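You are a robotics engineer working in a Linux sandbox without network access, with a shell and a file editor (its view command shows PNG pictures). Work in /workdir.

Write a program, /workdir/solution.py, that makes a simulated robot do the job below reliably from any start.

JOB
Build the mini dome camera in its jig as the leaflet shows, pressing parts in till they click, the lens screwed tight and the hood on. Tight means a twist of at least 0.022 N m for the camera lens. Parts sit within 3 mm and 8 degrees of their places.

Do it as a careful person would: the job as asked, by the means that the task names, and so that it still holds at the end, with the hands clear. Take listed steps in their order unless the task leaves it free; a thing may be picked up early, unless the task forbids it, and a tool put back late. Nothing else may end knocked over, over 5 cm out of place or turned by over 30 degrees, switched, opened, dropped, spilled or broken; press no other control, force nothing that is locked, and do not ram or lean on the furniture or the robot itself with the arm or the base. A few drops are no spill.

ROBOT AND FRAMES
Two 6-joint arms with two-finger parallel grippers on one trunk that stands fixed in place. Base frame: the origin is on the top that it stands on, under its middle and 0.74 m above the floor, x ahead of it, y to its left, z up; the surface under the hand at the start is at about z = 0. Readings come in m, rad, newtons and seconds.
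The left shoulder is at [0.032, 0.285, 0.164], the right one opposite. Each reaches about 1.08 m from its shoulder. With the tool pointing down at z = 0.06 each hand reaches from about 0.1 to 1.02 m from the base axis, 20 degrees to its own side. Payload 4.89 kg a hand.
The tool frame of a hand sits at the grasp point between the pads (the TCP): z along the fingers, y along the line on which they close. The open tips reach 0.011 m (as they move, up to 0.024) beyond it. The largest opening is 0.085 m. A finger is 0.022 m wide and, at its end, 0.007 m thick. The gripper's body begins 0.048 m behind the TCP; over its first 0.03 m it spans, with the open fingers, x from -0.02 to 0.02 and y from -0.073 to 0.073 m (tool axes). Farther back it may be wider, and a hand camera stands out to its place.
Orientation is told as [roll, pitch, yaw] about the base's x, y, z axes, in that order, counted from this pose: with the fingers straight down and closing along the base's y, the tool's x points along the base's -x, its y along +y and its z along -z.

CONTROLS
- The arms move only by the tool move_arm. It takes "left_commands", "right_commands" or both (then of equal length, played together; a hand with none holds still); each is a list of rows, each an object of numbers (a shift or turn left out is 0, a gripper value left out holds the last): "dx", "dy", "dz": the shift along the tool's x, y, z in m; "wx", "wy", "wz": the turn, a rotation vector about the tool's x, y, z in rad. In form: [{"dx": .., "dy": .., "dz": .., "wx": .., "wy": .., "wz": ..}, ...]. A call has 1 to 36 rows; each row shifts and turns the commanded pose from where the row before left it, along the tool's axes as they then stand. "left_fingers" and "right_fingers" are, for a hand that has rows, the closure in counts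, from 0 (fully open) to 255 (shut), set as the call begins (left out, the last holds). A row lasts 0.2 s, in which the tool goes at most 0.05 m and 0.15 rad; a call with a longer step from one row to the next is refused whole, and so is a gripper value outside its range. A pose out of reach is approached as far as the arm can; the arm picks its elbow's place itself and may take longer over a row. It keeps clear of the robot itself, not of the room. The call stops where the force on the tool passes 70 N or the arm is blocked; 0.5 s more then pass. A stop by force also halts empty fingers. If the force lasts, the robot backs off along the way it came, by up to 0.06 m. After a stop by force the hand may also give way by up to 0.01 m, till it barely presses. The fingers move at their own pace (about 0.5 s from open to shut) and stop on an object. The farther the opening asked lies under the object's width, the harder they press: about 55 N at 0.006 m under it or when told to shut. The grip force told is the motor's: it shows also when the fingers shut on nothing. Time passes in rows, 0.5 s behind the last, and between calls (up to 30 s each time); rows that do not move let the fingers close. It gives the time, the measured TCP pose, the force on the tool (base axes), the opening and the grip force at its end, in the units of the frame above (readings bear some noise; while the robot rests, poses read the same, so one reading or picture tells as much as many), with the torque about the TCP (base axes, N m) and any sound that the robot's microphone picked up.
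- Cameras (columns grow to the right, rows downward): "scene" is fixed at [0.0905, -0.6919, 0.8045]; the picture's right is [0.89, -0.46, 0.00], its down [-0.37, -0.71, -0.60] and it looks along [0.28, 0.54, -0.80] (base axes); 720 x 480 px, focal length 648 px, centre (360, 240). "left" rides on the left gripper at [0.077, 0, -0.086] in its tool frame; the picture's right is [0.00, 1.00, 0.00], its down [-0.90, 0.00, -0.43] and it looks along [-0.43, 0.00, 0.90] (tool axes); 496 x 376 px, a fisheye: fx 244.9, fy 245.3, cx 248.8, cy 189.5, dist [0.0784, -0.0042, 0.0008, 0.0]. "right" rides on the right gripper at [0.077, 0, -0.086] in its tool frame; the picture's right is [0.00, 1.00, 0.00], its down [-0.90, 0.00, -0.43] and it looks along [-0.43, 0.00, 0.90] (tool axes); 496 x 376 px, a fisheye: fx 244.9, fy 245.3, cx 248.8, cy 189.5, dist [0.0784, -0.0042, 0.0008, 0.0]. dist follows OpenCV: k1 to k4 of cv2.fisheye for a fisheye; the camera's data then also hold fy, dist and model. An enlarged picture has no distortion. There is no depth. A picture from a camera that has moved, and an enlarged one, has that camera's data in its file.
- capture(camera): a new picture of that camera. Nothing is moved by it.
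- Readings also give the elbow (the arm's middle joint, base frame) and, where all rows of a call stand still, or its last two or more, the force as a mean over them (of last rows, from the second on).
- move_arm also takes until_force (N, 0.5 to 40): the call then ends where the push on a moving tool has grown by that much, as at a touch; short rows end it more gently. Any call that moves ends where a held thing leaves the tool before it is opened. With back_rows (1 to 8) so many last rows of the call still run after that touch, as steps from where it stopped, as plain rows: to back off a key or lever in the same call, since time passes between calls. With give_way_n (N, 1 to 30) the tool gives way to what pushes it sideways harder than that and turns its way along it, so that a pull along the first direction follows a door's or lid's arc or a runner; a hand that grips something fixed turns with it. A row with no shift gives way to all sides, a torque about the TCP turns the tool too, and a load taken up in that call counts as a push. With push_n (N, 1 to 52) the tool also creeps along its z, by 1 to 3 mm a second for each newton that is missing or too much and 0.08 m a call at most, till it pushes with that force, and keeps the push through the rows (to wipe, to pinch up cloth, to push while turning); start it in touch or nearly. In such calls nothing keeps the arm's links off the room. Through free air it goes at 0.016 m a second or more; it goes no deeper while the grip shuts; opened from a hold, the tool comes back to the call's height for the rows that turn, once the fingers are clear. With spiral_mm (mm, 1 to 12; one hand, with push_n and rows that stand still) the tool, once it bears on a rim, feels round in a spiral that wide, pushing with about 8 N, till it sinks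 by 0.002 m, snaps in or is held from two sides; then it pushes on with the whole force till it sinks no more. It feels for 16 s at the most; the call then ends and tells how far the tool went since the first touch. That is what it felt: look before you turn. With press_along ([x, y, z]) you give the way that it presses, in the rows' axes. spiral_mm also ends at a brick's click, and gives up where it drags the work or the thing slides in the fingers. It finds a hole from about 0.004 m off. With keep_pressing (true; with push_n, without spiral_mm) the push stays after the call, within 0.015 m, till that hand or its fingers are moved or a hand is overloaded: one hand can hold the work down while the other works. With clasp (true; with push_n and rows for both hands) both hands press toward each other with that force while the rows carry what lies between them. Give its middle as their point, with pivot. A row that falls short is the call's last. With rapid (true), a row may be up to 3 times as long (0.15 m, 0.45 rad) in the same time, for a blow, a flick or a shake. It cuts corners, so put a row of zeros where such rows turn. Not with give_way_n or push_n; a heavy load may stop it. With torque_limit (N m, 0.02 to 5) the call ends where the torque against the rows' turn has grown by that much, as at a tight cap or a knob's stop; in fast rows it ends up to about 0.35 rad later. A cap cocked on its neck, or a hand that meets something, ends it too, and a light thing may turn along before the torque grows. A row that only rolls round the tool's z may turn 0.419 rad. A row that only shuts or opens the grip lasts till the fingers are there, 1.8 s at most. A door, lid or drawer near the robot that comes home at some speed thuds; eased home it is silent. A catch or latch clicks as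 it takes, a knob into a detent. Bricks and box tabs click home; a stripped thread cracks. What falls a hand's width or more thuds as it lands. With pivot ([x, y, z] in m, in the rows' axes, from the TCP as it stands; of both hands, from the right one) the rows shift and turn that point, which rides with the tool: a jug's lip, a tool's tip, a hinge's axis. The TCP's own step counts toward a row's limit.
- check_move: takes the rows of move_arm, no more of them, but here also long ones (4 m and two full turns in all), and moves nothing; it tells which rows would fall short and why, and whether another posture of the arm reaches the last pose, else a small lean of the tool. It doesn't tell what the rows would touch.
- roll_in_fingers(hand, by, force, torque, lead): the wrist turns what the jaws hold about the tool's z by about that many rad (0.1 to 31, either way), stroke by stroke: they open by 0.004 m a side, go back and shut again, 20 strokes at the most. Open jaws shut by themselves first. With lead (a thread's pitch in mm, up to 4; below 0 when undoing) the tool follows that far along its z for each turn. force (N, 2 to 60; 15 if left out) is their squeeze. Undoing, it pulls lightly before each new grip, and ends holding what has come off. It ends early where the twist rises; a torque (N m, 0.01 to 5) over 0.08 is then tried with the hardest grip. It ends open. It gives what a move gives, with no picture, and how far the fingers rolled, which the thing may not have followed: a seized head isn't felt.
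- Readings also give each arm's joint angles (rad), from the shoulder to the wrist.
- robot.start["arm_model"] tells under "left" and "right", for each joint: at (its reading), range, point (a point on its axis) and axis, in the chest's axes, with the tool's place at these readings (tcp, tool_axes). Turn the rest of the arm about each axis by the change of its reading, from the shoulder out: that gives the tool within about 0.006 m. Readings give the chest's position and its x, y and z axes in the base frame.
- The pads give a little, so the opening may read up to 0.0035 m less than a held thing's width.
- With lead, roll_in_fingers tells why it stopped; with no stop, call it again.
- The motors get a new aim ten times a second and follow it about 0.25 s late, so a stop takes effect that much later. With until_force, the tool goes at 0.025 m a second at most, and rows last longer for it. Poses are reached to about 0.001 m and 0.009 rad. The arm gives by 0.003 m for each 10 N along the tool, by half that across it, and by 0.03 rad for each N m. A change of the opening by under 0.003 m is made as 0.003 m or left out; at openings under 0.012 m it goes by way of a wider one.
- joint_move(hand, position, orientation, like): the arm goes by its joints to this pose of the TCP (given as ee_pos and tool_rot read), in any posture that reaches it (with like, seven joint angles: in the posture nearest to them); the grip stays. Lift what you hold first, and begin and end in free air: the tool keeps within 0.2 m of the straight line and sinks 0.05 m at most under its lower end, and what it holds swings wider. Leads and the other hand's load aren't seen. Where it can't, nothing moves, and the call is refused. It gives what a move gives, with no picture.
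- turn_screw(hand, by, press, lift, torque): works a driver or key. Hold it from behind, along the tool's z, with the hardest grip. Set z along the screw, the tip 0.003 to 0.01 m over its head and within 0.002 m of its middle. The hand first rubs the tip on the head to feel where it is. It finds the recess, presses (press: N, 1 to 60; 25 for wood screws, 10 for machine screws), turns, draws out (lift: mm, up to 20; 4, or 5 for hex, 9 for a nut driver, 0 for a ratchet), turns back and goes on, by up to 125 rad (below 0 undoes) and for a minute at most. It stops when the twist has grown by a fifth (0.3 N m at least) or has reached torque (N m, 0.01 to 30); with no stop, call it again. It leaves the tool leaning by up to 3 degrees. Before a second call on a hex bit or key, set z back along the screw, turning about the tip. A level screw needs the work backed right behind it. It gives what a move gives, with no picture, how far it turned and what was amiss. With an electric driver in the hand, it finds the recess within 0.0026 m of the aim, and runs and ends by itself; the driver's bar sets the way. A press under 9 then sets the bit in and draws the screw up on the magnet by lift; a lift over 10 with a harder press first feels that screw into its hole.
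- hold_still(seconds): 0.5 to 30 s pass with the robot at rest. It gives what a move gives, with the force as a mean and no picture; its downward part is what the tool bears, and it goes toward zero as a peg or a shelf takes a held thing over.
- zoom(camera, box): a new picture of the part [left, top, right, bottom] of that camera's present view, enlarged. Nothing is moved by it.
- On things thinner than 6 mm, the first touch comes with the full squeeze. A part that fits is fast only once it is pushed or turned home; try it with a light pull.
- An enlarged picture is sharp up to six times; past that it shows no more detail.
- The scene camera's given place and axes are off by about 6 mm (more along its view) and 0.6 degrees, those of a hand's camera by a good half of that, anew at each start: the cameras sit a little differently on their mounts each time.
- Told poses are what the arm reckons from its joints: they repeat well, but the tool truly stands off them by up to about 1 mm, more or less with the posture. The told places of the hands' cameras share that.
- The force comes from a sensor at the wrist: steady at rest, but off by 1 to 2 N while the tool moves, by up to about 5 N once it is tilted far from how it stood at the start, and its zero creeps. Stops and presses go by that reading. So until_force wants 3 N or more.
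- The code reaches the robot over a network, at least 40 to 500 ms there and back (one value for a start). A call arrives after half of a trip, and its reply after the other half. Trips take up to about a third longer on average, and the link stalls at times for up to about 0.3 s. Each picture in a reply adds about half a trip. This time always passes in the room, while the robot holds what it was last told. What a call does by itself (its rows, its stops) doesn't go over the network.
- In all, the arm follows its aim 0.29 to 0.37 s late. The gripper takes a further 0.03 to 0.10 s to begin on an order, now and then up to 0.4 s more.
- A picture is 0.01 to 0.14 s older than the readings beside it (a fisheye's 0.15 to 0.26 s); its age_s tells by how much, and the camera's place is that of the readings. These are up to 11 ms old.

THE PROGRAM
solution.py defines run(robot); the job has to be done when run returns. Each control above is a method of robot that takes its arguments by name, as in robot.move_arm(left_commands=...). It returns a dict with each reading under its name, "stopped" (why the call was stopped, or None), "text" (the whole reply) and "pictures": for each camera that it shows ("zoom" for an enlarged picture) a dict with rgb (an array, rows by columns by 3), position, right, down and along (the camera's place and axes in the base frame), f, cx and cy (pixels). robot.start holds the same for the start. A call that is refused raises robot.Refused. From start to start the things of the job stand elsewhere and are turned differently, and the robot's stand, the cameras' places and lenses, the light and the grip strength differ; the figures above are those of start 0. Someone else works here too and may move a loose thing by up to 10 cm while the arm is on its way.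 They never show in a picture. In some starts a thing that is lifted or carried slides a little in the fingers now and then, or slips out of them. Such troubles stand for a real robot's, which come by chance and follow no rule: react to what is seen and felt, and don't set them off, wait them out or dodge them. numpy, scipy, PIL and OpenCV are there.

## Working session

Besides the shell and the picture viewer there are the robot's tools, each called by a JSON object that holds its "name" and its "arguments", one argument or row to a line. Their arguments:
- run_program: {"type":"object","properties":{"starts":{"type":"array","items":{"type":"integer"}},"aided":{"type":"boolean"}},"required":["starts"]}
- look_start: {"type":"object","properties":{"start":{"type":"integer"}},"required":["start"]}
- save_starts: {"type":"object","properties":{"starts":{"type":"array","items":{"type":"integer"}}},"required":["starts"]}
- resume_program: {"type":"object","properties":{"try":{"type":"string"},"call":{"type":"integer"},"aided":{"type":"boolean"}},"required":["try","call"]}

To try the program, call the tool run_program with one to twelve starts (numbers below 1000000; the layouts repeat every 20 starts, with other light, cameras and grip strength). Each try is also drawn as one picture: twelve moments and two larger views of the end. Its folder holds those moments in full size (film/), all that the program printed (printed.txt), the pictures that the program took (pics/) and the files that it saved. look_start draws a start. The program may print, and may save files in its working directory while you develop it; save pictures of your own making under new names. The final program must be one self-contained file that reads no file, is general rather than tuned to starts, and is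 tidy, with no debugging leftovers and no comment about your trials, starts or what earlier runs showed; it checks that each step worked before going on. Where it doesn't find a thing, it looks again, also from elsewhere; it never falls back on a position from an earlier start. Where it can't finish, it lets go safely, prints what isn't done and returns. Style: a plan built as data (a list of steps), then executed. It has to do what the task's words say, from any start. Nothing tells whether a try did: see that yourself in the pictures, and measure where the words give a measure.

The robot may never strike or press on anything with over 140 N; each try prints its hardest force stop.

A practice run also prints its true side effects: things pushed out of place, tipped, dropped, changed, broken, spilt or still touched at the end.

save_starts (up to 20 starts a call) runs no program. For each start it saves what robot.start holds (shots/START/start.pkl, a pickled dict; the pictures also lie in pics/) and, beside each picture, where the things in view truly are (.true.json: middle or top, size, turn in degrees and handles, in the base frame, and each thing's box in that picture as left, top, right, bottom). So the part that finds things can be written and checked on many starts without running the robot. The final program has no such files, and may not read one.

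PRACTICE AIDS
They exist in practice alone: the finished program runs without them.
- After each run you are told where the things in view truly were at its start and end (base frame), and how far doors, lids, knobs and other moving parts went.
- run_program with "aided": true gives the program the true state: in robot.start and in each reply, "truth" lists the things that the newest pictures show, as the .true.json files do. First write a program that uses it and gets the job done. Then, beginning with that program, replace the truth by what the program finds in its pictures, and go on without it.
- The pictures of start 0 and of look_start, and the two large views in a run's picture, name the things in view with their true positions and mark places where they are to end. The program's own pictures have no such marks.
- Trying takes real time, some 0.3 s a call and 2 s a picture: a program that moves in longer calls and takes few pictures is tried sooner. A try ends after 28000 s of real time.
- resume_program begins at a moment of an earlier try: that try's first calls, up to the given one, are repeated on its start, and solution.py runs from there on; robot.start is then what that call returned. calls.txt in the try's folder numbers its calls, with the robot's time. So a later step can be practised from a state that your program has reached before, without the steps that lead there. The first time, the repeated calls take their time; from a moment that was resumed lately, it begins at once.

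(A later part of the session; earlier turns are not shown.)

```bash
cd /workdir/dev; cat d_arms.py f_grips.py
```

```text
# ---------------------------------------------------------------- the arms

STILL = {"dz": 0.0}
WRIST = -0.24 * Z     # in the tool's frame
ELBOW_ROOM = 0.26     # how far a wrist has to keep from the axis of either shoulder
WIDE_OPEN = 85 * MM
GIVE = MM * np.array([0.1, 0.1, 0.28])   # of an arm, for each newton across and along the tool


def tool_down(position, yaw=0.0):
    return pose(position, turn(yaw * Z) @ np.diag([-1.0, 1.0, -1.0]))


def tip_length(opening):
    """How far the fingertips reach beyond the tool's origin at an opening."""
    return MM * np.interp(opening / MM, [0, 8, 18, 35, 52, 68, 85], [24, 24.4, 24.2, 23.3, 20.6, 16.8, 11.1])


@cache
def hand_boxes(opening):
    """The gripper as boxes (low corner, high corner) in the tool's frame."""
    side, tip = opening / 2 / MM, tip_length(opening) / MM
    finger = [((-11, side, tip - 6), (11, side + 7, tip)), ((-11, side, tip - 42), (11, side + 13, tip - 6)),
              ((-14, side + 2, tip - 62), (14, side + 31, tip - 40))]
    mirrored = [((low[0], -high[1], low[2]), (high[0], -low[1], high[2])) for low, high in finger]
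    knuckles = 63 + 0.28 * side
    body = [((-20, -knuckles, -95), (20, knuckles, -46)), ((-40, -42, -310), (40, 42, -85)),
            ((-55, -30, -122), (-30, 30, -83)), ((38, -20, -135), (100, 20, -80))]
    return MM * np.array(finger + mirrored + body)


@cache
def hand_points(opening):
    """Points on the gripper's boxes, closest together on the fingertips."""
    clouds = []
    for number, (low, high) in enumerate(hand_boxes(opening)):
        spacing = 2.5 * MM if number in (0, 3) else 8 * MM if number < 6 else 25 * MM
        lines = [np.linspace(start, end, int((end - start) / spacing) + 2) for start, end in zip(low, high)]
        grid = np.stack(np.meshgrid(*lines), -1).reshape(-1, 3)
        clouds.append(grid[(np.isclose(grid, low) | np.isclose(grid, high)).sum(1) > 1])
    return np.vstack(clouds)


class Arm:
    """One arm: its kinematics, its readings and its straight moves."""

    def __init__(self, robot, readings, side):
        self.robot, self.readings, self.side = robot, readings, side
        self.sign = 1 if side == "left" else -1
        model, real = readings["arm_model"][side], [0, 1, 3, 4, 5, 6]
        chest = pose(readings["chest position"], np.transpose(readings["chest axes"]))
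        self.zero, self.limits = np.array(model["at"])[real], np.array(model["range"])[real]
        self.points = apply(chest, model["point"])[real]
        self.axes = unit(np.array(model["axis"])[real]) @ chest[:3, :3].T
        self.rest = chest @ pose(model["tcp"], Rotation.from_matrix(np.transpose(model["tool_axes"])).as_matrix())
        self.lens = readings["pictures"][side]
        self.camera_on_tool = inverse(self.tool) @ camera_pose(self.lens)
        self.shoulders = self.points[0] * np.array([[1, 1, 0], [1, -1, 0]])
        self.mount, self.board_colour = np.eye(4), None
        self.blocked = []                          # tool poses that it didn't get to
        self.unloaded = np.zeros(3)                # what the wrist's force reads in free air
        self.part = self.grip = self.hold = None   # what the hand holds, how, and its pose in the tool's frame

    def reading(self, name):
        return np.array(self.readings[f"{self.side}_{name}"])

    @property
    def tool(self):
        lean = Rotation.from_euler("xyz", self.reading("tool_rot")).as_matrix()
        return pose(self.reading("ee_pos"), lean @ tool_down((0, 0, 0))[:3, :3])

    @property
    def opening(self):
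        return float(self.reading("grip_width"))

    @property
    def gripping(self):
        return self.opening > 1.5 * MM and self.reading("gripper_force") > 5

    @property
    def load(self):
        return self.reading("contact_force") - self.unloaded

    @property
    def twist(self):
        return self.reading("ft_torque")[2]

    @property
    def fingers(self):
        boxes = hand_boxes(self.opening)[:6] / MM
        return Shape(*(block(*(high - low)[:2], low[2], high[2], "dark", (low + high)[:2] / 2) for low, high in boxes)), self.tool

    def forward(self, joints):
        """The tool's pose, and each joint's axis and a point on it."""
        chain, axes, points = np.eye(4), [], []
        for axis, point, rotation in zip(self.axes, self.points, turn((joints - self.zero)[:, None] * self.axes)):
            axes.append(chain[:3, :3] @ axis)
            points.append(apply(chain, point))
            chain = chain @ pose(point - rotation @ point, rotation)
        return chain @ self.rest, np.array(axes), np.array(points)

    def outward(self, tool):
        """The shift that brings the wrist far enough from the shoulders."""
        spans = apply(tool, WRIST) * [1, 1, 0] - self.shoulders
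        return (unit(spans) * np.maximum(0, ELBOW_ROOM - np.linalg.norm(spans, axis=1))[:, None]).sum(0)

    def solve(self, goal, margin=0.12):
        """The joint angles that put the tool at the goal, or None where they would be near a limit."""
        joints = self.zero.copy()
        for weight in [0] * 3 + [1] * 14:
            tool, axes, points = self.forward(joints)
            swing = Rotation.from_matrix(shortest_turn(tool[:3, 2], goal[:3, 2])).as_rotvec()
            miss = np.r_[goal[:3, 3] - tool[:3, 3], weight * swing]
            if weight and np.linalg.norm(miss) < 1e-3:
                roll = turn_between(tool, goal) @ axes[5]
                joints[5] = (joints[5] + roll + np.pi) % (2 * np.pi) - np.pi
                return joints if (np.abs(joints - self.limits.mean(1)) < np.ptp(self.limits, axis=1) / 2 - margin).all() else None
            slopes = np.vstack([np.cross(axes, tool[:3, 3] - points).T, axes.T])
            step = np.linalg.solve(slopes.T @ slopes + 1e-5 * np.eye(6), slopes.T @ miss)
            joints += step / max(1.0, np.abs(step).max() / 0.6)
        return None

    def way(self, goals, stride=0.035):
        """Poses that lead straight from goal to goal, rolling the way round that the wrist allows."""
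        way, wrist = [self.tool], self.reading("joint angles")[-1]
        sense = np.sign(self.axes[5] @ self.rest[:3, 2])
        for goal in goals:
            here = way[-1]
            swing = Rotation.from_matrix(shortest_turn(here[:3, 2], goal[:3, 2])).as_rotvec()
            roll = turn_between(pose(rotation=turn(swing) @ here[:3, :3]), goal) @ goal[:3, 2]
            joints = self.solve(goal, margin=0)
            if joints is not None:
                roll += 2 * np.pi * round((sense * (joints[5] - wrist) - roll) / (2 * np.pi))
                wrist = joints[5]
            count = int(np.ceil(max(distance(here, goal) / stride, np.hypot(np.linalg.norm(swing), roll) / 0.14)))
            way += [nudged(here, share * np.r_[goal[:3, 3] - here[:3, 3], swing]) @ spin(share * roll)
                    for share in np.linspace(0, 1, count + 1)[1:]]
        return way

    def call(self, control, **arguments):
        reply = getattr(self.robot, control)(**arguments)
        self.readings.update((name, value) for name, value in reply.items() if name.startswith(("left_", "right_")))
        for line in reply["text"].splitlines():
            if line.startswith("heard"):
                self.readings["clicks"] += line.count("snap") - line.count("pop")
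        return reply

    def play(self, rows, opening=None, **options):
        if opening is not None:
            options[f"{self.side}_fingers"] = int(np.clip(round(255 * (1 - opening / WIDE_OPEN)), 0, 255))
        for first in range(0, len(rows), 36):
            reply = self.call("move_arm", **{f"{self.side}_commands": rows[first:first + 36]}, **options)
            if reply["stopped"]:
                break
        return reply

    def follow(self, way, **options):
        """Goes along the poses; tells whether the tool got to the last."""
        steps = [inverse(before) @ after for before, after in zip(way, way[1:])]
        rows = [dict(zip(("dx", "dy", "dz", "wx", "wy", "wz"), np.r_[step[:3, 3], turn_between(np.eye(4), step)].tolist()))
                for step in steps]
        reply = self.play(rows + [STILL] * 2, **options)
        return (not reply["stopped"] and distance(self.tool, way[-1]) < 8 * MM
                and np.linalg.norm(turn_between(self.tool, way[-1])) < 0.05)

    def move(self, *goals, stride=0.035, **options):
        return self.follow(self.way(goals, stride), **options)

    def feel_to(self, goal, force=6):
        """Goes gently toward the goal; tells whether it got there without meeting anything."""
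        return self.move(goal, stride=0.004, until_force=force)

    def settle(self, goal):
        """Sways about a goal in free air, less and less, so that no joint sticks short of it."""
        aim = goal
        for _ in range(3):
            self.move(*(shifted(aim, np.full(3, sway * MM)) for sway in (1.3, -1.1, 0.9, -0.7, 0.5, -0.3, 0)), until_force=8)
            miss = np.r_[goal[:3, 3] - self.tool[:3, 3], turn_between(self.tool, goal)]
            if np.linalg.norm(miss * [1, 1, 0.5, 0.04, 0.04, 0.04]) < 0.4 * MM:
                break
            aim = nudged(self.tool, 0.8 * miss)
        self.unloaded = self.reading("contact_force")

    def set_opening(self, opening):
        self.play([STILL] * 3, max(0.0, opening))

    def bear(self, force, roll=0.0):
        """Shifts the tool so that it bears down with about this force and not sideways; it may roll clockwise meanwhile."""
        self.move(nudged(self.tool, np.r_[GIVE * (self.load - force * Z), -roll * Z]))

    def feel_round(self):
        """Feels in a spiral for a hole below."""
        self.play([STILL] * 5, push_n=10, spiral_mm=3, press_along=(-self.tool[2, :3]).tolist())

    def twists_at_rest(self, count):
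        return [self.call("hold_still", seconds=0.5)[f"{self.side}_ft_torque"][2] for _ in range(count)]

    def look(self, point, radius):
        """An enlarged picture of what lies within the radius of a point."""
        ray = apply(inverse(self.tool @ self.camera_on_tool @ self.mount), point)
        off_axis = angle_between(ray, Z)
        bent = off_axis * (1 + sum(k * off_axis ** (2 * n + 2) for n, k in enumerate(self.lens["dist"])))
        middle = np.array([self.lens["cx"], self.lens["cy"]]) + self.lens["f"] * bent * unit(ray[:2])
        size = np.array(self.lens["rgb"].shape[1::-1])
        half = int(np.clip(self.lens["f"] * radius / np.linalg.norm(ray), 42, size[1] / 2 - 1))
        middle = np.clip(middle, half, size - half).astype(int)
        picture = self.call("zoom", camera=self.side, box=np.r_[middle - half, middle + half].tolist())["pictures"]["zoom"]
        return View(picture, self.mount, [self.fingers], self.board_colour)


# ---------------------------------------------------------------- choosing grips

ROOM = 5 * MM         # clearance beyond this brings nothing
MOST_TILT = 0.8       # of the tool, from straight down


@dataclass(frozen=True, eq=False)
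class Grip:
    """The tool's pose in a part's frame, the width between the pads, and how second-rate the hold is."""
    tool: np.ndarray
    width: float
    cost: float = 0.0

    @property
    def openings(self):
        """Holding, and let go."""
        return self.width, min(WIDE_OPEN, max(self.width + 8 * MM, 14 * MM))


@dataclass(frozen=True, eq=False)
class Stance:
    """An arm with a grip on a part that has a pose."""
    arm: Arm
    grip: Grip
    place: np.ndarray

    @property
    def tool(self):
        return self.place @ self.grip.tool


def hand_gap(tool, opening, points):
    """The least distance between a gripper and some points, as far as it matters; below zero inside."""
    local, least = apply(inverse(tool), points), ROOM
    for boxes in np.split(hand_boxes(opening), [6]):
        near = local
        for axis, low, high in zip(range(3), boxes.min((0, 1)) - ROOM, boxes.max((0, 1)) + ROOM):
            near = near[(near[:, axis] > low) & (near[:, axis] < high)]
        beyond = np.abs(near[:, None] - boxes.mean(1)) - np.ptp(boxes, axis=1) / 2
        beyond = beyond[beyond.max(2) < ROOM]
        least = (np.linalg.norm(np.maximum(beyond, 0), axis=1) + np.minimum(beyond.max(1), 0)).min(initial=least)
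    return least


def squeeze_cost(gap):
    return np.inf if gap < 0.7 * MM else 1.5 * (1 - min(gap, ROOM) / ROOM) ** 2


def strain(arm, tool):
    """The cost of a pose for an arm; infinite out of its reach."""
    cramped = arm.outward(tool).any() or np.linalg.norm((tool[:3, 3] - arm.shoulders[1])[:2]) < ELBOW_ROOM + 0.03
    joints = None if cramped else arm.solve(tool)
    if joints is None:
        return np.inf
    across = max(0.0, -arm.sign * tool[1, 3])
    doubt = sum(max(0.0, 1 - np.linalg.norm(apply(tool, WRIST) - apply(before, WRIST)) / 0.2) for before in arm.blocked)
    return 0.03 * joints[5] ** 2 + 6 * across ** 2 + 4 * doubt


def cheapest(options, finish, patience=np.inf):
    """Of (cost, option) pairs, the one that costs least with what finish(option) -> (cost, result) adds.

    patience limits how many more options are tried once one works.
    """
    winner = np.inf, None
    for cost, option in sorted(options, key=lambda entry: entry[0]):
        if cost + 0.05 >= winner[0] or patience < 0:
            break
        extra, result = finish(option)
        if cost + extra < winner[0]:
            winner = cost + extra, result
        patience -= winner[0] < np.inf
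    return winner


@cache
def grips_on(part):
    """Every grip that touches the part with the pads alone."""
    grips = []
    for rank, pinch in enumerate(part.pinches):
        width = pinch.width * MM
        cloud = part.cloud[::1 + len(part.cloud) // 3000]
        first = -Z if abs(pinch.closing[2]) < 0.5 else unit(np.cross(pinch.closing, Y))
        for degrees in (*range(0, 360, 15), 7, -7, 83, -83, 97, -97):
            along = turn(np.radians(degrees) * pinch.closing) @ first
            for closing, aside, shallow in product((pinch.closing, -pinch.closing), (0, -8, 8), (0, 1.2)):
                axes = np.transpose([np.cross(closing, along), closing, along])
                offset = [aside * MM, 0, (pinch.depth - shallow) * MM - tip_length(width)]
                tool = pose(np.array(pinch.middle) * MM + axes @ offset, axes)
                if pinch.depth - shallow >= 0.9 and hand_gap(tool, width + 1.5 * MM, cloud) > 0:
                    grips.append(Grip(tool, width, 0.5 * rank + 0.05 * abs(aside) + 0.7 * shallow))
    return grips


class Site:
    """A place for a part and what stands round it: tells what each grip costs there."""

    def __init__(self, bench, part, place, any_yaw=False):
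        self.bench, self.part, self.known = bench, part, {}
        self.places = place @ np.array(part.spins(16 if abs(place[2, 2]) > 0.99 else 48))
        if any_yaw:
            middle = apply(place, part.shape.middle)
            self.places = np.array([pose(middle) @ spin(yaw) @ pose(-middle) @ place for yaw in np.arange(12) * np.pi / 6])
        points = bench.points(without=[part])
        aside = np.linalg.norm(points[:, :2] - place[:2, 3], axis=1) - part.shape.radius
        sparse = (aside < 25 * MM) | (np.arange(len(points)) % 4 == 0)
        self.obstacles = points[sparse & (aside < 0.07 + 1.5 * np.maximum(0, points[:, 2] - place[2, 3]))]

    def crowding(self, tool, openings):
        """The cost of how near the hand comes to things; infinite where it would touch one."""
        gap = ROOM
        for opening in openings:
            points = apply(tool, hand_points(opening))
            if (points[:, 2] - self.bench.ground(points)).min() < 0.5 * MM:
                return np.inf
            obstacles = self.obstacles[self.obstacles[:, 2] > points[:, 2].min() - ROOM]
            gap = min(gap, -self.bench.behind_leaflet(points).max() - 4 * MM, hand_gap(tool, opening, obstacles))
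        return squeeze_cost(gap)

    def tilt_costs(self, grip):
        """For each of the part's like poses, the cost of the tool's tilt."""
        tilts = np.arccos(np.clip(-(self.places @ grip.tool)[:, 2, 2], -1, 1))
        return np.where(tilts > MOST_TILT, np.inf, 4 * tilts ** 2)

    def stance(self, arm, grip):
        """The cost and the best of the stances that the part's symmetry allows with a grip."""
        if grip not in self.known:
            self.known[grip] = [(cost + self.crowding(place @ grip.tool, grip.openings), place)
                                for cost, place in zip(self.tilt_costs(grip), self.places) if cost < np.inf]
        return cheapest([(cost + 0.03 * (1 + (place @ grip.tool)[0, 0]), place) for cost, place in self.known[grip]],
                        lambda place: (strain(arm, place @ grip.tool), Stance(arm, grip, place)), patience=3)

    def stances(self, arm, count):
        """Some of the best (cost, stance) pairs for an arm."""
        found = []
        for grip in sorted(grips_on(self.part), key=lambda grip: grip.cost + self.tilt_costs(grip).min()):
            if len(found) < count:
                cost, stance = self.stance(arm, grip)
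                found += [(grip.cost + cost, stance)] if stance else []
        return found


def direct(start, end, arms):
    """The stances in which one arm takes a part at one site and sets it at another, or None."""
    def finish(option):
        arm, grip, tilts = option
        cost, take = start.stance(arm, grip)
        more, put = end.stance(arm, grip) if take else (np.inf, None)
        return cost + more - tilts, [take, put]

    tilts = [(grip, start.tilt_costs(grip).min() + end.tilt_costs(grip).min()) for grip in grips_on(start.part)]
    return cheapest([(grip.cost + tilt, (arm, grip, tilt)) for grip, tilt in tilts for arm in arms], finish, patience=60)[1]


def meeting(site, giver, taker):
    """The cost, and the stances in which a part goes from the grip of one stance to that of another, above a site."""
    give, take = giver.grip, taker.grip

    def finish(turned):
        other = turned @ take.tool
        gap = min(min(hand_gap(give.tool, mine, apply(other, hand_points(theirs))),
                      hand_gap(other, theirs, apply(give.tool, hand_points(mine))))
                  for mine, theirs in zip(give.openings, take.openings[::-1]))
        if squeeze_cost(gap) == np.inf:
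            return np.inf, None
        down = unit(give.tool[:3, 2] + other[:3, 2])
        across = giver.arm.sign * unit(other[:3, 2] - give.tool[:3, 2])
        upright = np.array([np.cross(across, -down), across, -down])

        def locate(place):
            pair = [Stance(giver.arm, give, place), Stance(taker.arm, take, place @ turned)]
            return sum(strain(each.arm, each.tool) + site.crowding(each.tool, each.grip.openings) for each in pair), pair

        cost, pair = cheapest([(0.4 * abs(yaw) + 3 * z, pose(site.places[0][:3, 3] + z * Z, turn(yaw * Z) @ upright))
                               for yaw in (0, -0.5, 0.5) for z in (0.14, 0.22)], locate)
        return cost + squeeze_cost(gap), pair

    options = []
    for turned in site.part.spins(8):
        other = turned @ take.tool
        spread = angle_between(give.tool[:3, 2], other[:3, 2])
        if 1.2 < spread < 2.6:
            options.append((0.5 * abs(give.tool[:3, 1] @ other[:3, 1]) + (spread - np.pi / 2) ** 2, turned))
    return cheapest(options, finish)


def handed_over(start, end, arms):
    """The stances in which one arm takes a part and gives it, and the other receives it and sets it, or None."""
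    between, options = Site(start.bench, start.part, pose(MIDWAY)), []

    def finish(option):
        cost, pair = meeting(between, *option)
        return cost, pair and [option[0], *pair, option[1]]

    for giver, taker in (arms, arms[::-1]):
        options += [(cost + more, (take, put))
                    for (cost, take), (more, put) in product(start.stances(giver, 40), end.stances(taker, 16))]
    return cheapest(options, finish, patience=150)[1]


def route(bench, part, end, arms):
    sites = Site(bench, part, bench.places[part]), Site(bench, part, end)
    return direct(*sites, arms) or handed_over(*sites, arms)


def route_aside(bench, part, arms):
    """The stances in which one arm moves a part to a free spot, upright if it can, or None."""
    start, spot = Site(bench, part, bench.places[part]), bench.free_spot(part)
    downs = [(turned @ down, turned) for turned in start.places[:, :3, :3] for down in part.attitudes[:4]]
    down, rotation = min(downs, key=lambda entry: entry[0][2])
    for resting in (np.eye(3), shortest_turn(down, -Z) @ rotation):
        stances = direct(start, Site(bench, part, bench.resting(part, resting, spot), any_yaw=True), arms)
        if stances:
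            return stances
    return None
```

```bash
cd /workdir/dev; cat b_kit.py e_bench.py
```

```text
# ---------------------------------------------------------------- the kit (mm; each part stands on z = 0 as it is fitted)

def can(radius, height, paint):
    profile = [(0, 0), (radius - 0.7, 0), (radius, 0.7), (radius, height - 0.5), (radius - 0.5, height), (0, height)]
    return lathe(profile, paint, count=24)


def tab_and_gland():
    return block(7.3, 11.7, 14, 17.7, "white", (-40, 0)), rod(3.8, 45, 63.6, "dark", place=pose(5 * Z, turn(np.pi / 2 * Y)))


def draw_base():
    dish = [(0, 0), (49.9, 0), (49.9, 9.9), (45.8, 9.9), (45.8, 16.5), (45, 18), (43.2, 18), (42, 14.3), (0, 14.3)]
    post = [(0, 14), (9, 14), (9, 25.1), (8, 26.1), (6, 26.1), (6, 30.1), (4.9, 31), (0, 31)]
    return Shape(tube(55.9, 50.5, 0, 6.1, "cream"), lathe(dish, "white"), lathe(post, "metal", count=24), *tab_and_gland())


def draw_circuit_board():
    angles = np.radians(np.r_[np.linspace(-168.5, 168.5, 46), 176, -176])
    round_about = np.c_[np.cos(angles), np.sin(angles)]
    rim = np.vstack([41.5 * round_about[:-2], [(-35.2, 6.8), (-35.2, -6.8)]])
    hole = 9.4 * round_about
    plate = [np.c_[loop, np.full(48, z)] for loop, z in ((hole, 0), (rim, 0), (rim, 1.9), (hole, 1.9))]
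    slot = [(18.8, 6.6, 1.9), (23, 11, 1.9), (23, 11, 6.9), (20.4, 7.7, 6.9), (18.8, 6.6, 6.1)]
    chips = [(-21, 0, 12, 12), (-19, 18, 10, 6), (4, 17, 8, 4), (18, 6, 5, 8), (18, -18, 8, 10), (0, -17, 5, 5),
             (-20, -17, 6, 8)]
    return Shape(loft(plate, "green"), loft([rectangle(*size, (0, -34)) for size in slot], "cream"),
                 tube(8.5, 6.4, 1.9, 5.9, "cream", (0, 32.9), 24), tube(6.5, 4.4, 1.9, 5.9, "cream", (23.3, 23.3), 24),
                 block(12, 15.8, 1.9, 13.9, "metal", (33.1, 0)),
                 *(block(length, width, 1.9, 2.8, "dark", (x, y)) for x, y, length, width in chips))


def draw_power_module():
    return Shape(block(18, 5.8, 0, 6.3, "dark"), block(19.8, 5.8, 6.3, 17.1, "blue"), block(10.2, 6.4, 8.1, 15.1, "dark"))


def draw_pan_ring():
    solids = [tube(27.1, 6.3, 0, 6, "dark", count=24)]
    for y in (-21.5, 21.5):
        solids.append(block(13.9, 3, 6, 22.2, "dark", (0, y)))
        for side in (-1, 1):
            levels = [(0, 22.2, 5.15), (3.6, 22.2, 5.15), (3.6, 29.3, 5.15), (2.1, 30.9, 5.9), (0, 30.9, 5.9)]
            solids.append(loft([rectangle(size, 3 * (size > 0), z, (side * x, y)) for size, z, x in levels], "dark"))
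    return Shape(*solids)


def draw_eyeball():
    ball = [circle(18.9 * np.cos(a), 19.9 + 18.9 * np.sin(a)) for a in np.linspace(-1.134, 0.491, 9)]
    square = 9 * circle(1, 0) / np.abs(circle(1, 0)).max(1, keepdims=True)
    loops = [circle(0, 0), circle(8, 0), *ball, square + 28.8 * Z, square + 21.8 * Z, circle(0, 21.8)]
    return Shape(loft(loops, "dark"), *(rod(3, 17, 23.3, "metal", count=16, place=pose(19.85 * Z, turn(angle * X)))
                                        for angle in (-np.pi / 2, np.pi / 2)))


def draw_lamp():
    bead = [(0, 4), *((1.75 * np.cos(a), 4.8 + 1.75 * np.sin(a)) for a in np.linspace(-0.47, np.pi / 2, 5))]
    diodes = [lathe(bead, "red", at[:2], 12) for at in circle(12.65, 0, count=12)]
    return Shape(tube(16, 7.95, 0, 4, "red"), *diodes)


def draw_lens():
    profile = [(0, 0), (4.4, 0), (5.3, 0.8), (5.3, 6.1), (8.5, 6.1), (8.5, 15.6), (4.5, 15.6), (0, 15.6)]
    return Shape(lathe(profile, ["dark"] * 6 + ["glass"] * 2, count=24))


def draw_hood():
    shoulder = [(38.4 + 11.5 * np.cos(a), 20.6 + 11.5 * np.sin(a)) for a in np.linspace(0, 1.1, 4)]
    bubble = [(29.5 * np.cos(a), 47.9 + 29.5 * np.sin(a)) for a in np.linspace(0, np.pi / 2, 7)]
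    profile = [(46.5, 0), (49.9, 0), *shoulder, (30.6, 38), (29.5, 37.7), *bubble, (0, 40), (28, 36), (46.5, 22)]
    return Shape(lathe(profile, ["white"] * 6 + ["dark"] + ["glass"] * 9 + ["white"] * 2))


def draw_stands():
    """What is fixed to the kit board, in the frame of the base."""
    holders = [(10, 6.8, 15, 175), (8, 4.7, 15, 235), (8.5, 5.5, 170, -145), (16, 12.4, 10, -210)]
    return Shape(rod(23.8, 0, 10, "cream", (125, 150)), rod(8.2, 10, 12.8, "cream", (125, 150)),
                 rod(11.5, 0, 10, "cream", (105, -180)), frame((26, 13.6), (19.5, 7.6), 0, 4, "cream", (15, 115)),
                 *(block(108, 6, 0, 8, "cream", (125, y)) for y in (260, 310)),
                 *(tube(outer, inner, 0, 4, "cream", (x, y), 24) for outer, inner, x, y in holders))


@dataclass(frozen=True)
class Pinch:
    """Where the pads can meet a part (mm): between which faces, and how far the tips go past the middle."""
    middle: tuple
    closing: tuple
    width: float
    depth: float


class Part:
    """A part of the kit; symmetry counts the turns about z that leave it the same (0: it is round)."""

    def __init__(self, name, shape, paint, symmetry, seat, pinches=(), either_way_up=False):
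        self.name, self.shape, self.paint, self.symmetry, self.pinches = name, shape, paint, symmetry, pinches
        self.seat = pose(MM * np.array(seat))
        self.cloud = shape.cloud()
        self.attitudes = [down for down in self.ways_to_rest() if not either_way_up or down[2] < 0.9]

    def spins(self, steps=24):
        count = self.symmetry or steps
        return [spin(2 * np.pi * number / count) for number in range(count)]

    def ways_to_rest(self):
        """The directions, in the part's frame, that can point down as it rests; upright comes first."""
        faces = ConvexHull(self.shape.corners).equations
        weight = self.shape.scatter(500)[0].mean(0)
        feet = weight - faces[:, :3] * (faces @ np.r_[weight, 1])[:, None]
        steady = faces[(np.c_[feet, np.ones(len(feet))] @ faces.T).max(1) < 0.1 * MM]
        heights, found = -steady @ np.r_[weight, 1], [-Z]
        for down in steady[np.argsort(heights), :3][np.sort(heights) < 3.6 * heights.min()]:
            if max((turned[:3, :3] @ down @ np.transpose(found)).max() for turned in self.spins()) < np.cos(0.4):
                found.append(down if self.symmetry else np.array([np.hypot(*down[:2]), 0, down[2]]))
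        return found


BASE = Part("base", draw_base(), "pale", 1, (0, 0, 0))
RING = Part("sealing ring", Shape(tube(49.85, 46.4, 0, 2.9, "orange")), "orange", 0, (0, 0, 9.9),
            [Pinch((0, 47.5, 1.45), Y, 4.8, 2), Pinch((0, 47.5, 1.45), Y, 4.8, 0.9)], either_way_up=True)
CIRCUIT_BOARD = Part("circuit board", draw_circuit_board(), "green", 1, (0, 0, 14.3),
                     [Pinch((33.1, 0, 10), X, 12, 4.5), Pinch((33.1, 0, 10), Y, 15.8, 3.5)])
MICROPHONE = Part("microphone", Shape(can(3.9, 14, "gold"), rod(3.3, 14, 14.15, "dark", count=12)), "gold", 0, (23.3, 23.3, 16.2),
                  [Pinch((0, 0, 11), Y, 7.9, 3.2), Pinch((0, 0, 3), Y, 7.9, 3.2), Pinch((0, 0, 7.1), Z, 14.2, 3.2)])
SPEAKER = Part("speaker", Shape(can(5.9, 13.2, "dark")), "dark", 0, (0, 32.9, 16.2),
               [Pinch((0, 0, 10.2), Y, 11.9, 3.5), Pinch((0, 0, 2.5), Y, 11.9, 3.2), Pinch((0, 0, 6.6), Z, 13.2, 4.5)],
               either_way_up=True)
POWER_MODULE = Part("power module", draw_power_module(), "blue", 2, (0, -34, 16.2),
                    [Pinch((0, 0, 12.5), Y, 6.4, 4), Pinch((0, 0, 2), X, 18, 2.2), Pinch((0, 0, 3), Y, 6.4, 3),
                     Pinch((0, 0, 8.55), Z, 17.1, 2.2), Pinch((0, 0, 12), X, 19.8, 2.2)])
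PAN_RING = Part("pan ring", draw_pan_ring(), "dark", 2, (0, 0, 26.1),
                [Pinch((0, 0, 18), Y, 46, 8), Pinch((0, 0, 3), X, 54.2, 2.2)])
EYEBALL = Part("eyeball", draw_eyeball(), "dark", 2, (0, 0, 32), [Pinch((0, 0, 19.9), X, 37.8, 7), Pinch((0, 0, 19.9), Y, 46.6, 5)])
SENSOR = Part("image sensor", Shape(block(17, 17, 0, 5.5, "dark"), tube(7.5, 5.85, 5.5, 16.9, "dark", count=24)),
              "dark", 4, (0, 0, 54.8), [Pinch((0, 0, 13.5), Y, 15, 4), Pinch((0, 0, 2.7), Y, 17, 2.2)])
LAMP = Part("lamp ring", draw_lamp(), "red", 12, (0, 0, 60.8), [Pinch((0, 0, 2.2), Y, 32, 3.7), Pinch((0, 0, 2.2), Y, 32, 1.6)])
LENS = Part("lens", draw_lens(), "dark", 0, (0, 0, 66.8), [Pinch((0, 0, 12), Y, 17, 4), Pinch((0, 0, 2.8), Y, 10.6, 2.6)])
LINER = Part("liner", Shape(tube(26.8, 24.8, 0, 26.8, "dark")), "dark", 0, (0, 0, 32.1),
             [Pinch((0, 0, 20), Y, 53.6, 8), Pinch((0, 0, 5), Y, 53.6, 4)], either_way_up=True)
HOOD = Part("hood", draw_hood(), "pale", 0, (0, 0, 12.8), [Pinch((0, 0, 47.5), Y, 59, 6.5)])
LOOK_ALIKES = ([CIRCUIT_BOARD], [RING], [HOOD], [LAMP], [MICROPHONE], [POWER_MODULE], [LINER, PAN_RING, EYEBALL],
               [SENSOR, LENS, SPEAKER])
BASE_MARKS = Shape(*tab_and_gland())
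KIT_BOARD = Shape(block(300, 720, -8, 0, "board", (60, 0)))
STANDS = draw_stands()
LEAFLET = Shape(block(305, 420, -0.5, 0, "white", (152.5, 0), pose(3.8 * Z, turn(-np.pi / 3 * Y))))
BOARD_TOP = 8 * MM


# ---------------------------------------------------------------- finding things

RESTING = (3 * MM, 3 * MM, 3 * MM, 0.12, 0.12, 0.2)   # how far a fit may stray from its guess
LEVEL = (3 * MM, 3 * MM, 0.3 * MM, 0.002, 0.002, 0.1)
UNMOVED = (1.5 * MM, 1.5 * MM, 0.1 * MM, 0.001, 0.001, 0.02)
GLIMPSED, FOUND, SURE = 0.35, 0.5, 0.68               # merits
MIDWAY = np.array([0.38, 0, 0])                       # where both arms reach well


def resting_turns(part, attitudes):
    """The different looks of a part in these attitudes, as rotation matrices."""
    for down in attitudes:
        axial = abs(down[2]) > 0.99
        span = 2 * np.pi if not axial else 2 * np.pi / part.symmetry if part.symmetry else 0.1
        for yaw in np.arange(0, span - 0.01, np.pi / 12):
            yield turn(yaw * Z) @ shortest_turn(down, -Z)


def leaning_turns(rotation, leans=(0.22, 0.44)):
    return [turn(lean * way) @ rotation for lean in leans for way in circle(1, 0, count=8)]


class Bench:
    """What is known to lie where."""

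    def __init__(self):
        self.places, self.last_seen = {}, {}
        self.fitted = [BASE]
        self.board = self.leaflet = None
        self.stands = np.empty((0, 3))

    def ground(self, points):
        """The height of the table or the kit board under the points."""
        if self.board is None:
            return np.full(np.shape(points)[:-1], BOARD_TOP)
        local = apply(inverse(self.board), points) - KIT_BOARD.middle
        return BOARD_TOP * (np.abs(local[..., :2]) < KIT_BOARD.corners.max(0)[:2] - KIT_BOARD.middle[:2] + MM).all(-1)

    def behind_leaflet(self, points, beside=5 * MM):
        """How deep the points lie in the space that the leaning leaflet and the wall behind it take."""
        local = apply(inverse(self.leaflet), points)
        depth = local @ np.array([np.sin(np.pi / 3), 0, -np.cos(np.pi / 3)]) + 2 * MM
        back, width, top = LEAFLET.corners.max(0)
        depth = np.minimum(np.minimum(depth, top - local[..., 2]), width + beside - np.abs(local[..., 1]))
        return np.maximum(depth, local[..., 0] - back - 15 * MM)

    def middle(self, part):
        return apply(self.places[part], part.shape.middle)

    def lose(self, part):
        self.last_seen[part] = self.middle(part)
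        del self.places[part]

    def bodies(self, without=()):
        return [(part.shape, place) for part, place in self.places.items() if part not in without]

    def points(self, without=()):
        """Points on the stands and the parts."""
        return np.vstack([self.stands, *(apply(place, part.cloud) for part, place in self.places.items() if part not in without)])

    def free_spot(self, part):
        """A point on the kit board with room for a part and a hand, within easy reach."""
        spots = apply(self.board, [(x, y, 0) for x in np.arange(-0.03, 0.15, 0.02) for y in np.arange(-0.28, 0.29, 0.02)])
        room = cKDTree(self.points(without=[part])[:, :2]).query(spots[:, :2])[0]
        return spots[np.argmax(np.minimum(room, part.shape.radius + 0.05) - 0.05 * np.linalg.norm(spots - MIDWAY, axis=1))]

    def resting(self, part, rotation, point):
        """The pose of a part that rests, turned so, with its middle over a point."""
        beneath = self.stands[np.linalg.norm(self.stands[:, :2] - point[:2], axis=1) < 0.55 * part.shape.radius]
        level = max([self.ground(point), *beneath[:, 2]])
        middle = rotation @ part.shape.middle
        return pose([*(point - middle)[:2], level - (part.shape.corners @ rotation[2]).min()], rotation)

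    def level_off(self, part, place):
        """The exact resting pose where the part is close to one, else its pose as it is."""
        turns = np.array([(place @ turned)[:3, :3] for turned in part.spins(360)])
        downs = np.einsum("tij,aj->tai", turns, part.attitudes)
        number, attitude = np.unravel_index(downs[..., 2].argmin(), downs.shape[:2])
        down, middle = downs[number, attitude], apply(place, part.shape.middle)
        rested = self.resting(part, shortest_turn(down, -Z) @ turns[number], middle)
        near = angle_between(down, -Z) < 0.1 and np.linalg.norm(apply(rested, part.shape.middle) - middle) < 2.2 * MM
        return rested if near else place @ pose(rotation=place[:3, :3].T @ turns[number])

    def lying_on(self, part):
        """The loose parts that reach over a part, so that it can't be lifted."""
        below = apply(self.places[part], part.cloud)
        plan = cKDTree(below[:, :2])
        for other, place in self.places.items():
            if other is not part and other not in self.fitted:
                above = apply(place, other.cloud)
                apart, nearest = plan.query(above[:, :2], distance_upper_bound=1.5 * MM)
                over = np.isfinite(apart)
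                if over.sum() > 10 and np.mean(above[over, 2] - below[nearest[over], 2]) > 0:
                    yield other

    def taken(self, point, part):
        """Whether the leaflet, a bare stand or another known part explains what shows at a point."""
        if self.leaflet is not None and self.behind_leaflet(point, 0) > 0:
            return True
        return any(other is not part and other.shape.radius > 0.6 * part.shape.radius
                   and np.linalg.norm((apply(place, other.cloud) - point)[:, :2], axis=1).min() < 0.2 * part.shape.radius
                   and (part, other) not in ((RING, CIRCUIT_BOARD), (CIRCUIT_BOARD, RING))
                   for other, place in self.places.items())

    def clues_to(self, part, views, thorough=True):
        """Points where patches of the part's colour, or of its dark end, show in its size."""
        points, size = [], 2 * part.shape.radius
        colours = [part.paint] + ["dark"] * (part is HOOD or (thorough and part is POWER_MODULE))
        for view, colour in product(views, colours):
            least = 0.55 if colour == "dark" and part is not HOOD else 0.3
            for point, length in view.patches(colour, BOARD_TOP + part.shape.middle[2], size):
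                if least * size < length < 1.35 * size and not self.taken(point, part):
                    points.append((abs(np.log(length / (0.9 * size))), point))
        chosen = []
        for _, point in sorted(points, key=lambda entry: entry[0]):
            if all(np.linalg.norm(point - other) > 0.25 * size for other in chosen):
                chosen.append(point)
        return chosen

    def fit(self, part, views, point, thorough, believed=None):
        """The part's best pose near a point, and its merit."""
        radius, others = part.shape.radius, self.bodies(without=[part])
        offsets = lattice(0.6 * radius + 3 * MM, radius / 20, np.arange(-8 * MM, 13 * MM, max(2 * MM, radius / 12)))

        def best_of(rotations, guesses=()):
            guesses = [*guesses, *(self.resting(part, rotation, point) for rotation in rotations)]
            place, merit = match(part.shape, guesses, offsets, views, RESTING, others)
            if place is None:
                return None, 0.0
            spill = min((view.spill(part.shape, place, part.paint) for view in views if view.sees(point)), default=0)
            sunk = (self.resting(part, place[:3, :3], apply(place, part.shape.middle)) - place)[2, 3] / MM
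            doubts = 0.25 * spill * (part.paint == "dark") + 0.08 * np.clip(sunk - 1, 0, 1) + 0.04 * max(0.0, -place[2, 2])
            return place, merit - doubts

        usual = part.attitudes[:4] if thorough or part.paint != "dark" else part.attitudes[:1]
        fits = [best_of(resting_turns(part, [down])) for down in usual]
        if believed is not None:
            fits += [best_of([], [believed])]
        if thorough and best(fits)[1] < SURE:
            fits += [best_of(resting_turns(part, part.attitudes[4:]))]
        if (thorough or part is RING) and 0 < best(fits)[1] < SURE:
            fits += [best_of(leaning_turns(best(fits)[0][:3, :3]))]
        return best(fits)

    def spot(self, parts, views, thorough):
        """Notes where each of the missing among some parts shows best; of look-alikes at one spot, the best fit gets it."""
        parts = [part for part in parts if part not in self.places]
        fits = [(*self.fit(part, views, point, thorough), part)
                for part in parts for point in self.clues_to(part, views, thorough)]
        for place, merit, part in sorted(fits, key=lambda fit: -fit[1]):
            if merit > FOUND and part not in self.places and not self.taken(apply(place, part.shape.middle), part):
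                self.places[part] = place

    def find_base(self, views):
        """The base's pose and its merit; the gland tells how it is turned."""
        rough = best(match(BASE.shape, [self.resting(BASE, np.eye(3), point)], lattice(40 * MM, 2 * MM), views, LEVEL)
                     for point in self.clues_to(BASE, views))
        if rough[0] is None:
            return rough
        turned = [rough[0] @ spin(yaw) for yaw in np.arange(-0.56, 0.57, 0.07)]
        return best([rough, match(BASE.shape, turned, lattice(2 * MM, 2 * MM), views, LEVEL)])

    def find_fixtures(self, views):
        base = self.places[BASE]
        values, _ = adjust(KIT_BOARD, views, lambda values: (nudged(base, values), [view.camera for view in views]),
                           LEVEL, (16, 10, 6, 3), count=500)
        self.board = nudged(base, values)
        self.stands = apply(self.board, STANDS.cloud())
        guess = self.board @ pose([240 * MM, 0, -BOARD_TOP])
        offsets = lattice(0.12, 2 * MM) @ self.board[:3, :3].T
        offsets = offsets[np.abs(offsets @ self.board[:3, 0]) < 19 * MM]
        views = [view for view in views if view.on_level(view.centre, 0)[0] > self.board[0, 3] + 0.1]
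        total = sum(view.evidence(LEAFLET, guess, offsets) for view in views)
        self.leaflet = refine(LEAFLET, shifted(guess, offsets[total.argmax()]), views, LEVEL, 4 * MM)[0]


def fit_mount(views, base):
    """How a camera really sits on its hand, from its pictures of the base; also the base's pose and the fit's support."""
    spreads = np.array([5 * MM, 5 * MM, 0.05 * MM, 1e-5, 1e-5, 0.05, 3.5 * MM, 3.5 * MM, 6 * MM, 0.005, 0.005, 0.005])
    base = pose([*base[:2, 3], BOARD_TOP], turn(turn_between(np.eye(4), base) * Z))
    middle, spots = apply(base, BASE.shape.middle), []
    for view in views:
        sight = unit(view.eye - middle) * np.linalg.norm(view.eye - middle) / 0.2
        guesses = [shifted(base, nearer * MM * sight) for nearer in range(-12, 13, 3)]
        place, _ = match(BASE.shape, guesses, lattice(22 * MM, 0.5 * MM), [view], (4 * MM,) * 3 + LEVEL[3:], tries=4)
        spots.append(apply(inverse(view.camera) @ place, BASE.shape.middle))

    def arrange(values):
        return nudged(base, values[:6]), [view.told @ nudged(np.eye(4), values[6:]) for view in views]

    def misses(values):
        place, cameras = arrange(values)
        expected = np.array([apply(inverse(camera) @ place, BASE.shape.middle) for camera in cameras])
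        ranges = np.linalg.norm(expected, axis=1) - np.linalg.norm(spots, axis=1)
        return np.r_[np.ravel(unit(expected) - unit(np.array(spots))) / 0.002, ranges / (1.5 * MM), values / spreads]

    rough = least_squares(misses, np.zeros(12), x_scale=spreads, loss="soft_l1").x
    values, support = adjust(BASE.shape, views, arrange, spreads, (5, 4, 3, 3, 2, 2), start=rough, count=150)
    base, cameras = arrange(values)
    yaw, _ = adjust(BASE_MARKS, views, lambda yaw: (base @ spin(yaw[0]), cameras), [0.1], (16, 12, 8, 5, 3, 2),
                    [(BASE.shape, base)], count=400)
    return nudged(np.eye(4), values[6:]), base @ spin(yaw[0]), support
```

```bash
cd /workdir/dev; cat tail_dev.py build.py lg.py ed.py test_cal2.py
```

```text
import pickle,json,os,time
ALL=[BASE,RING,CIRCUIT_BOARD,MICROPHONE,SPEAKER,POWER_MODULE,PAN_RING,EYEBALL,SENSOR,LAMP,LENS,LINER,HOOD]
NAME={BASE:'mini dome base',RING:'sealing ring',CIRCUIT_BOARD:'round circuit board',MICROPHONE:'microphone',SPEAKER:'speaker',POWER_MODULE:'power module',PAN_RING:'pan ring',EYEBALL:'camera eyeball',SENSOR:'image sensor',LAMP:'infrared lamp ring',LENS:'camera lens',LINER:'dome liner',HOOD:'mini dome hood'}
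BY={p.name:p for p in ALL}; SH={id(p.shape):p for p in ALL}
LOG=open('log.txt','w',buffering=1); _print=print
SET=[]
def print(*a):
    _print('>>',*a,file=LOG)
    if a[0].startswith('Setback'): SET.append(a)
def log(*a): _print(*a,file=LOG)
class Spy:
    n=0; truth={}
    def __init__(s,robot): s.r=robot; s.start=robot.start; s.Refused=robot.Refused
    def __getattr__(s,name):
        def f(**k):
            Spy.n+=1; r=getattr(s.r,name)(**k)
            if r.get('clock',0)>s.start['clock']+2600 or len(SET)>7: raise KeyboardInterrupt
            for t in r.get('truth',[]): Spy.truth[t['name']]=t
            if name=='zoom':
                if 'heard' in r['text']: log('  zoom heard',[l for l in r['text'].splitlines() if 'heard' in l])
            else:
                side='left' if 'left_commands' in k or k.get('hand')=='left' else 'right' if 'right_commands' in k else Spy.side
                Spy.side=side
                o={a:(np.round(b,3).tolist() if not isinstance(b,(str,bool)) else b) for a,b in k.items() if 'commands' not in a}
                extra=[l for l in r['text'].splitlines() if not l.startswith(('left','right','chest','clock','truth','head'))]
                extra=' | '.join(extra).replace('the force on the tool changed by as much as was asked; the commanded pose now lies on the row\'s line, as far along as the tool got','touch').replace('; the commanded pose is now the measured one','')
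                o=' '.join(f"{a.replace(side+'_','')}={b}" for a,b in o.items() if a not in('press_along','hand'))
                log(f"  #{Spy.n} {r['clock']:.0f}s {name[:4]} {side[0]} {len(k.get(side+'_commands',[]))} {o} p{np.round(np.array(r[side+'_ee_pos'])*1000,1).tolist()} F{np.round(r[side+'_contact_force'],1).tolist()} Tz{r[side+'_ft_torque'][2]} w{r[side+'_grip_width']*1000:.1f} g{r[side+'_gripper_force']:.0f}",('|| '+extra) if extra else '')
            return r
        return f
def overlay(view,bodies,gamma=0.7):
    im=(255*(view.rgb/255.)**gamma).astype(np.uint8)
    for k,(s,p) in enumerate(bodies):
        try: pts,pix,nr=view.edges_of(s,p,120,[b for j,b in enumerate(bodies) if j!=k])
        except Exception: continue
        for q in pix: cv2.circle(im,tuple(int(round((a-0.5)*16)) for a in q),12,[(0,255,0),(255,0,255),(255,255,0),(0,255,255)][k%4],-1,cv2.LINE_AA,4)
    return im[::-1,::-1]
PENDING=[]; _look=Arm.look; os.makedirs('ov',exist_ok=True); H=[]; VIEWS=open('views.pkl','wb')
def flush():
    h=H[0]
    while PENDING:
        n,v,tools=PENDING.pop(0)
        bodies=[(a.part.shape,t@a.hold) for a,t in zip(h.arms,tools) if a.part][:1]+[(p.shape,pl) for p,pl in h.bench.places.items() if v.sees(pl[:3,3],-100)]
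        cv2.imwrite(f'ov/{n:04d}.jpg',overlay(v,bodies)[...,::-1],[1,90])
def look(self,*a):
    v=_look(self,*a); h=H[0]; PENDING.append((Spy.n,v,[x.tool for x in h.arms])); log(f'  #{Spy.n} look {self.side}')
    pickle.dump(dict(n=Spy.n,side=self.side,told=v.told,mount=self.mount,f=v.focal,c=v.centre,png=cv2.imencode('.jpg',v.rgb,[1,97,cv2.IMWRITE_JPEG_SAMPLING_FACTOR,cv2.IMWRITE_JPEG_SAMPLING_FACTOR_444])[1],colour=self.board_colour,tool=self.tool,opening=self.opening,point=a[0],
        held=self.part and (self.part.name,self.hold),places={p.name:x for p,x in h.bench.places.items()},fitted=[p.name for p in h.bench.fitted],truth=dict(Spy.truth)),VIEWS); VIEWS.flush()
    return v
Arm.look=look
def off(a,b):
    return (np.round((b-a)[:3,3]*1000,1).tolist(),np.degrees(turn_between(a,b)).round(1).tolist())
def tr(p):
    t=Spy.truth.get(NAME[p]); return t and (np.round(np.array(t['centre'])*1000,1).tolist(),t.get('yaw'),t.get('tilt'))
STAGE=['']
def spy_on(name):
    f=globals()[name]
    def g(shape,first,*a,**k):
        STAGE.append(name)
        try: r=f(shape,first,*a,**k)
        finally: STAGE.pop()
        if STAGE[-1] in('take','check_hold','hand_over','inspect') and r[0] is not None:
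            ref=first if name=='refine' else first[len(first)//2 if STAGE[-1]=='check_hold' else 0]; c=pose(shape.middle)
            log(f'   {STAGE[-1]} {name} {SH[id(shape)].name}',*off(ref@c,r[0]@c),round(r[1],2))
        return r
    globals()[name]=g
spy_on('refine'); spy_on('match')
_fm=fit_mount
def fit_mount(*a):
    r=_fm(*a); log('   mount',*off(np.eye(4),r[0]),'base',*off(np.eye(4),r[1]),round(r[2],2)); return r
_fit=Bench.fit
def fit(self,part,*a):
    STAGE.append('fit')
    try: r=_fit(self,part,*a)
    finally: STAGE.pop()
    if STAGE[-1]=='identify': log('   fit',part.name,r[0] is not None and (np.round(apply(r[0],part.shape.middle)*1000,1).tolist(),r[0][:3,2].round(2).tolist()),round(r[1],2),'truth',tr(part))
    return r
Bench.fit=fit
def wrap(cls,name):
    f=getattr(cls,name)
    def g(self,*a,**k):
        if name not in('check_hold','check_base'): log(name.upper(),*[getattr(x,'part',x).name for x in a if isinstance(x,(Part,Step))],*[f'{x.arm.side} w{x.grip.width*1000:.0f} c{x.grip.cost:.1f} tilt{np.degrees(angle_between(x.tool[:3,2],-Z)):.0f}' for x in a if isinstance(x,Stance)])
        STAGE.append(name); b0=self.bench.places.get(BASE)
        try: return f(self,*a,**k)
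        finally:
            STAGE.pop(); flush()
            if name=='check_base': log('   check_base',*off(b0,self.bench.places[BASE]))
            if name=='set_up': log('   missing',[p.name for p in ALL if p not in self.bench.places])
    setattr(cls,name,g)
for n_ in('set_up','identify','search','take','check_hold','hand_over','set_down','check_base','insert','inspect','click','screw','square_up'): wrap(Builder,n_)
def save(h,tag):
    b=h.bench
    pickle.dump(dict(n=Spy.n,places={p.name:v for p,v in b.places.items()},fitted=[p.name for p in b.fitted],fix=(b.board,b.leaflet,b.stands),start=h.start0,readings={k:v for k,v in h.readings.items() if k!='pictures'},
      last={p.name:v for p,v in b.last_seen.items()},due=h.clicks_due,fitter=h.fitter and h.fitter.side,step=tag,
      arms=[(a.mount,a.board_colour,a.part and a.part.name,a.hold,a.grip and (a.grip.tool,a.grip.width)) for a in h.arms]),open(f'ck_{Spy.n}.pkl','wb')); log('CHECKPOINT',tag,Spy.n)
_carry=Builder.carry_out
def carry_out(self,step):
    if BASE in self.bench.places: save(self,step.part.name)
    _carry(self,step)
    if Spy.truth: log('   TRUE',step.part.name,tr(step.part),'base',tr(BASE))
Builder.carry_out=carry_out
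_B=Builder
def Builder(robot):
    global PLAN
    spy=robot
    if robot.start['clock']>0:
        ck=pickle.load(open(open('/workdir/dev/resume.txt').read().strip(),'rb')); now=robot.start; spy.start=ck['start']; h=_B(spy); b=h.bench; Spy.n=ck['n']
        h.readings.update(ck['readings']); h.readings.update({k:v for k,v in now.items() if k.startswith(('left_','right_'))})
        b.places={BY[k]:v for k,v in ck['places'].items()}; b.fitted=[BY[k] for k in ck['fitted']]; b.board,b.leaflet,b.stands=ck['fix']; b.last_seen={BY[k]:v for k,v in ck['last'].items()}
        h.clicks_due=ck['due']; h.fitter=ck['fitter'] and h.arms[ck['fitter']=='right']; next(h.surveys)
        for a,(m,c,p,ho,g) in zip(h.arms,ck['arms']): a.mount,a.board_colour,a.part,a.hold,a.grip=m,c,p and BY[p],ho,g and Grip(*g)
        del PLAN[:[s.part.name for s in PLAN].index(ck['step'])]
    else: h=_B(spy)
    h.start0=dict(spy.start); H.append(h); return h
_run=run
def run(robot):
    import traceback
    try: _run(Spy(robot))
    except KeyboardInterrupt: _print('WATCHDOG')
    except Exception: log(traceback.format_exc()); _print('CRASH')
    _print(*[l[3:].strip() for l in open('log.txt') if l.startswith('>>') and not l.endswith('is in.\n')],'fitted',len(H[0].bench.fitted)-1)
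import sys,glob
src=''.join(open(f).read() for f in sorted(glob.glob('/workdir/dev/[a-h]_*.py')))
for t in sys.argv[1:]: src+='\n\n'+open('/workdir/dev/'+t).read()
open('/workdir/solution.py','w').write(src); compile(src,'s','exec'); print(len(src.splitlines()),'lines')
import sys,glob,re
run=glob.glob(f'/workdir/runs/{sys.argv[1]}*')[0]; L=open(run+'/log.txt').read().splitlines()
lo,hi=(int(sys.argv[2]),int(sys.argv[3])) if len(sys.argv)>3 else (0,10**9); full=len(sys.argv)>4; n=0
for l in L:
    m=re.match(r'  #(\d+)',l)
    if m: n=int(m[1])
    if lo<=n<=hi and (full or not m or (("heard" in l or "stopped" in l) and "touch" not in l) or 'push_n' in l):
        l=re.sub(r"(\|\| )?stops so far[^|]*","",l); l=re.sub(r'stopped in row (\d+) \(\w+ hand\)',r'stop\1',l).replace(', ',',').replace(' move','').replace('-0.0,','0,').replace('0.0,','0,').replace('-0.0]','0]').replace('0.0]','0]')
        print((l.strip() if m else f'{n}:'+l.strip())[:200])
def sub(f,a,b,n=1):
    s=open(f).read(); assert s.count(a)>=1,(f,a); assert n!=1 or s.count(a)==1,(f,a); open(f,'w').write(s.replace(a,b))
def between(f,a,b,new):
    s=open(f).read(); i=s.index(a); j=s.index(b,i); open(f,'w').write(s[:i]+new+s[j:])
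from tools import *
import sys,time
for d in sorted(sum([glob.glob(f'/workdir/runs/{a}*') for a in sys.argv[1:]],[])):
    run=d.split('/')[-1]; V=load_views(run)
    es=[e for e in V.values() if e['colour'] is not None and np.allclose(e['mount'],np.eye(4))]
    for i in range(0,len(es),1):
        g=es[i:i+4]
        if len(g)<4 or not(0.28<g[0]['tool'][2,3]<0.31 and g[1]['tool'][2,3]<0.14): continue
        views=[view_of(e) for e in g]; t=time.time()
        m,b,s=fit_mount(views,pose(g[0]['point']))
        spreads = np.array([5 * MM, 5 * MM, 0.05 * MM, 1e-5, 1e-5, 0.05, 3.5 * MM, 3.5 * MM, 6 * MM, 0.005, 0.005, 0.005])
        arr=lambda v:(nudged(b,v[:6]),[x.told@nudged(np.eye(4),v[6:]) for x in views])
        o=[]
        for dz in(-4,-2,0,2,4):
            v0=np.r_[np.zeros(6),m[:3,3]+dz*MM*unit(apply(inverse(views[2].told),b[:3,3])),turn_between(np.eye(4),m)]
            v,s2=adjust(BASE.shape,views,arr,spreads,(4,3,3,2,2),start=v0,count=150); o.append(f'{v[8]*1000:.1f}/{s2:.2f}')
        print(run[-3:],g[0]['side'][0],f'{m[2,3]*1000:.1f}/{s:.2f}','|',*o)
```

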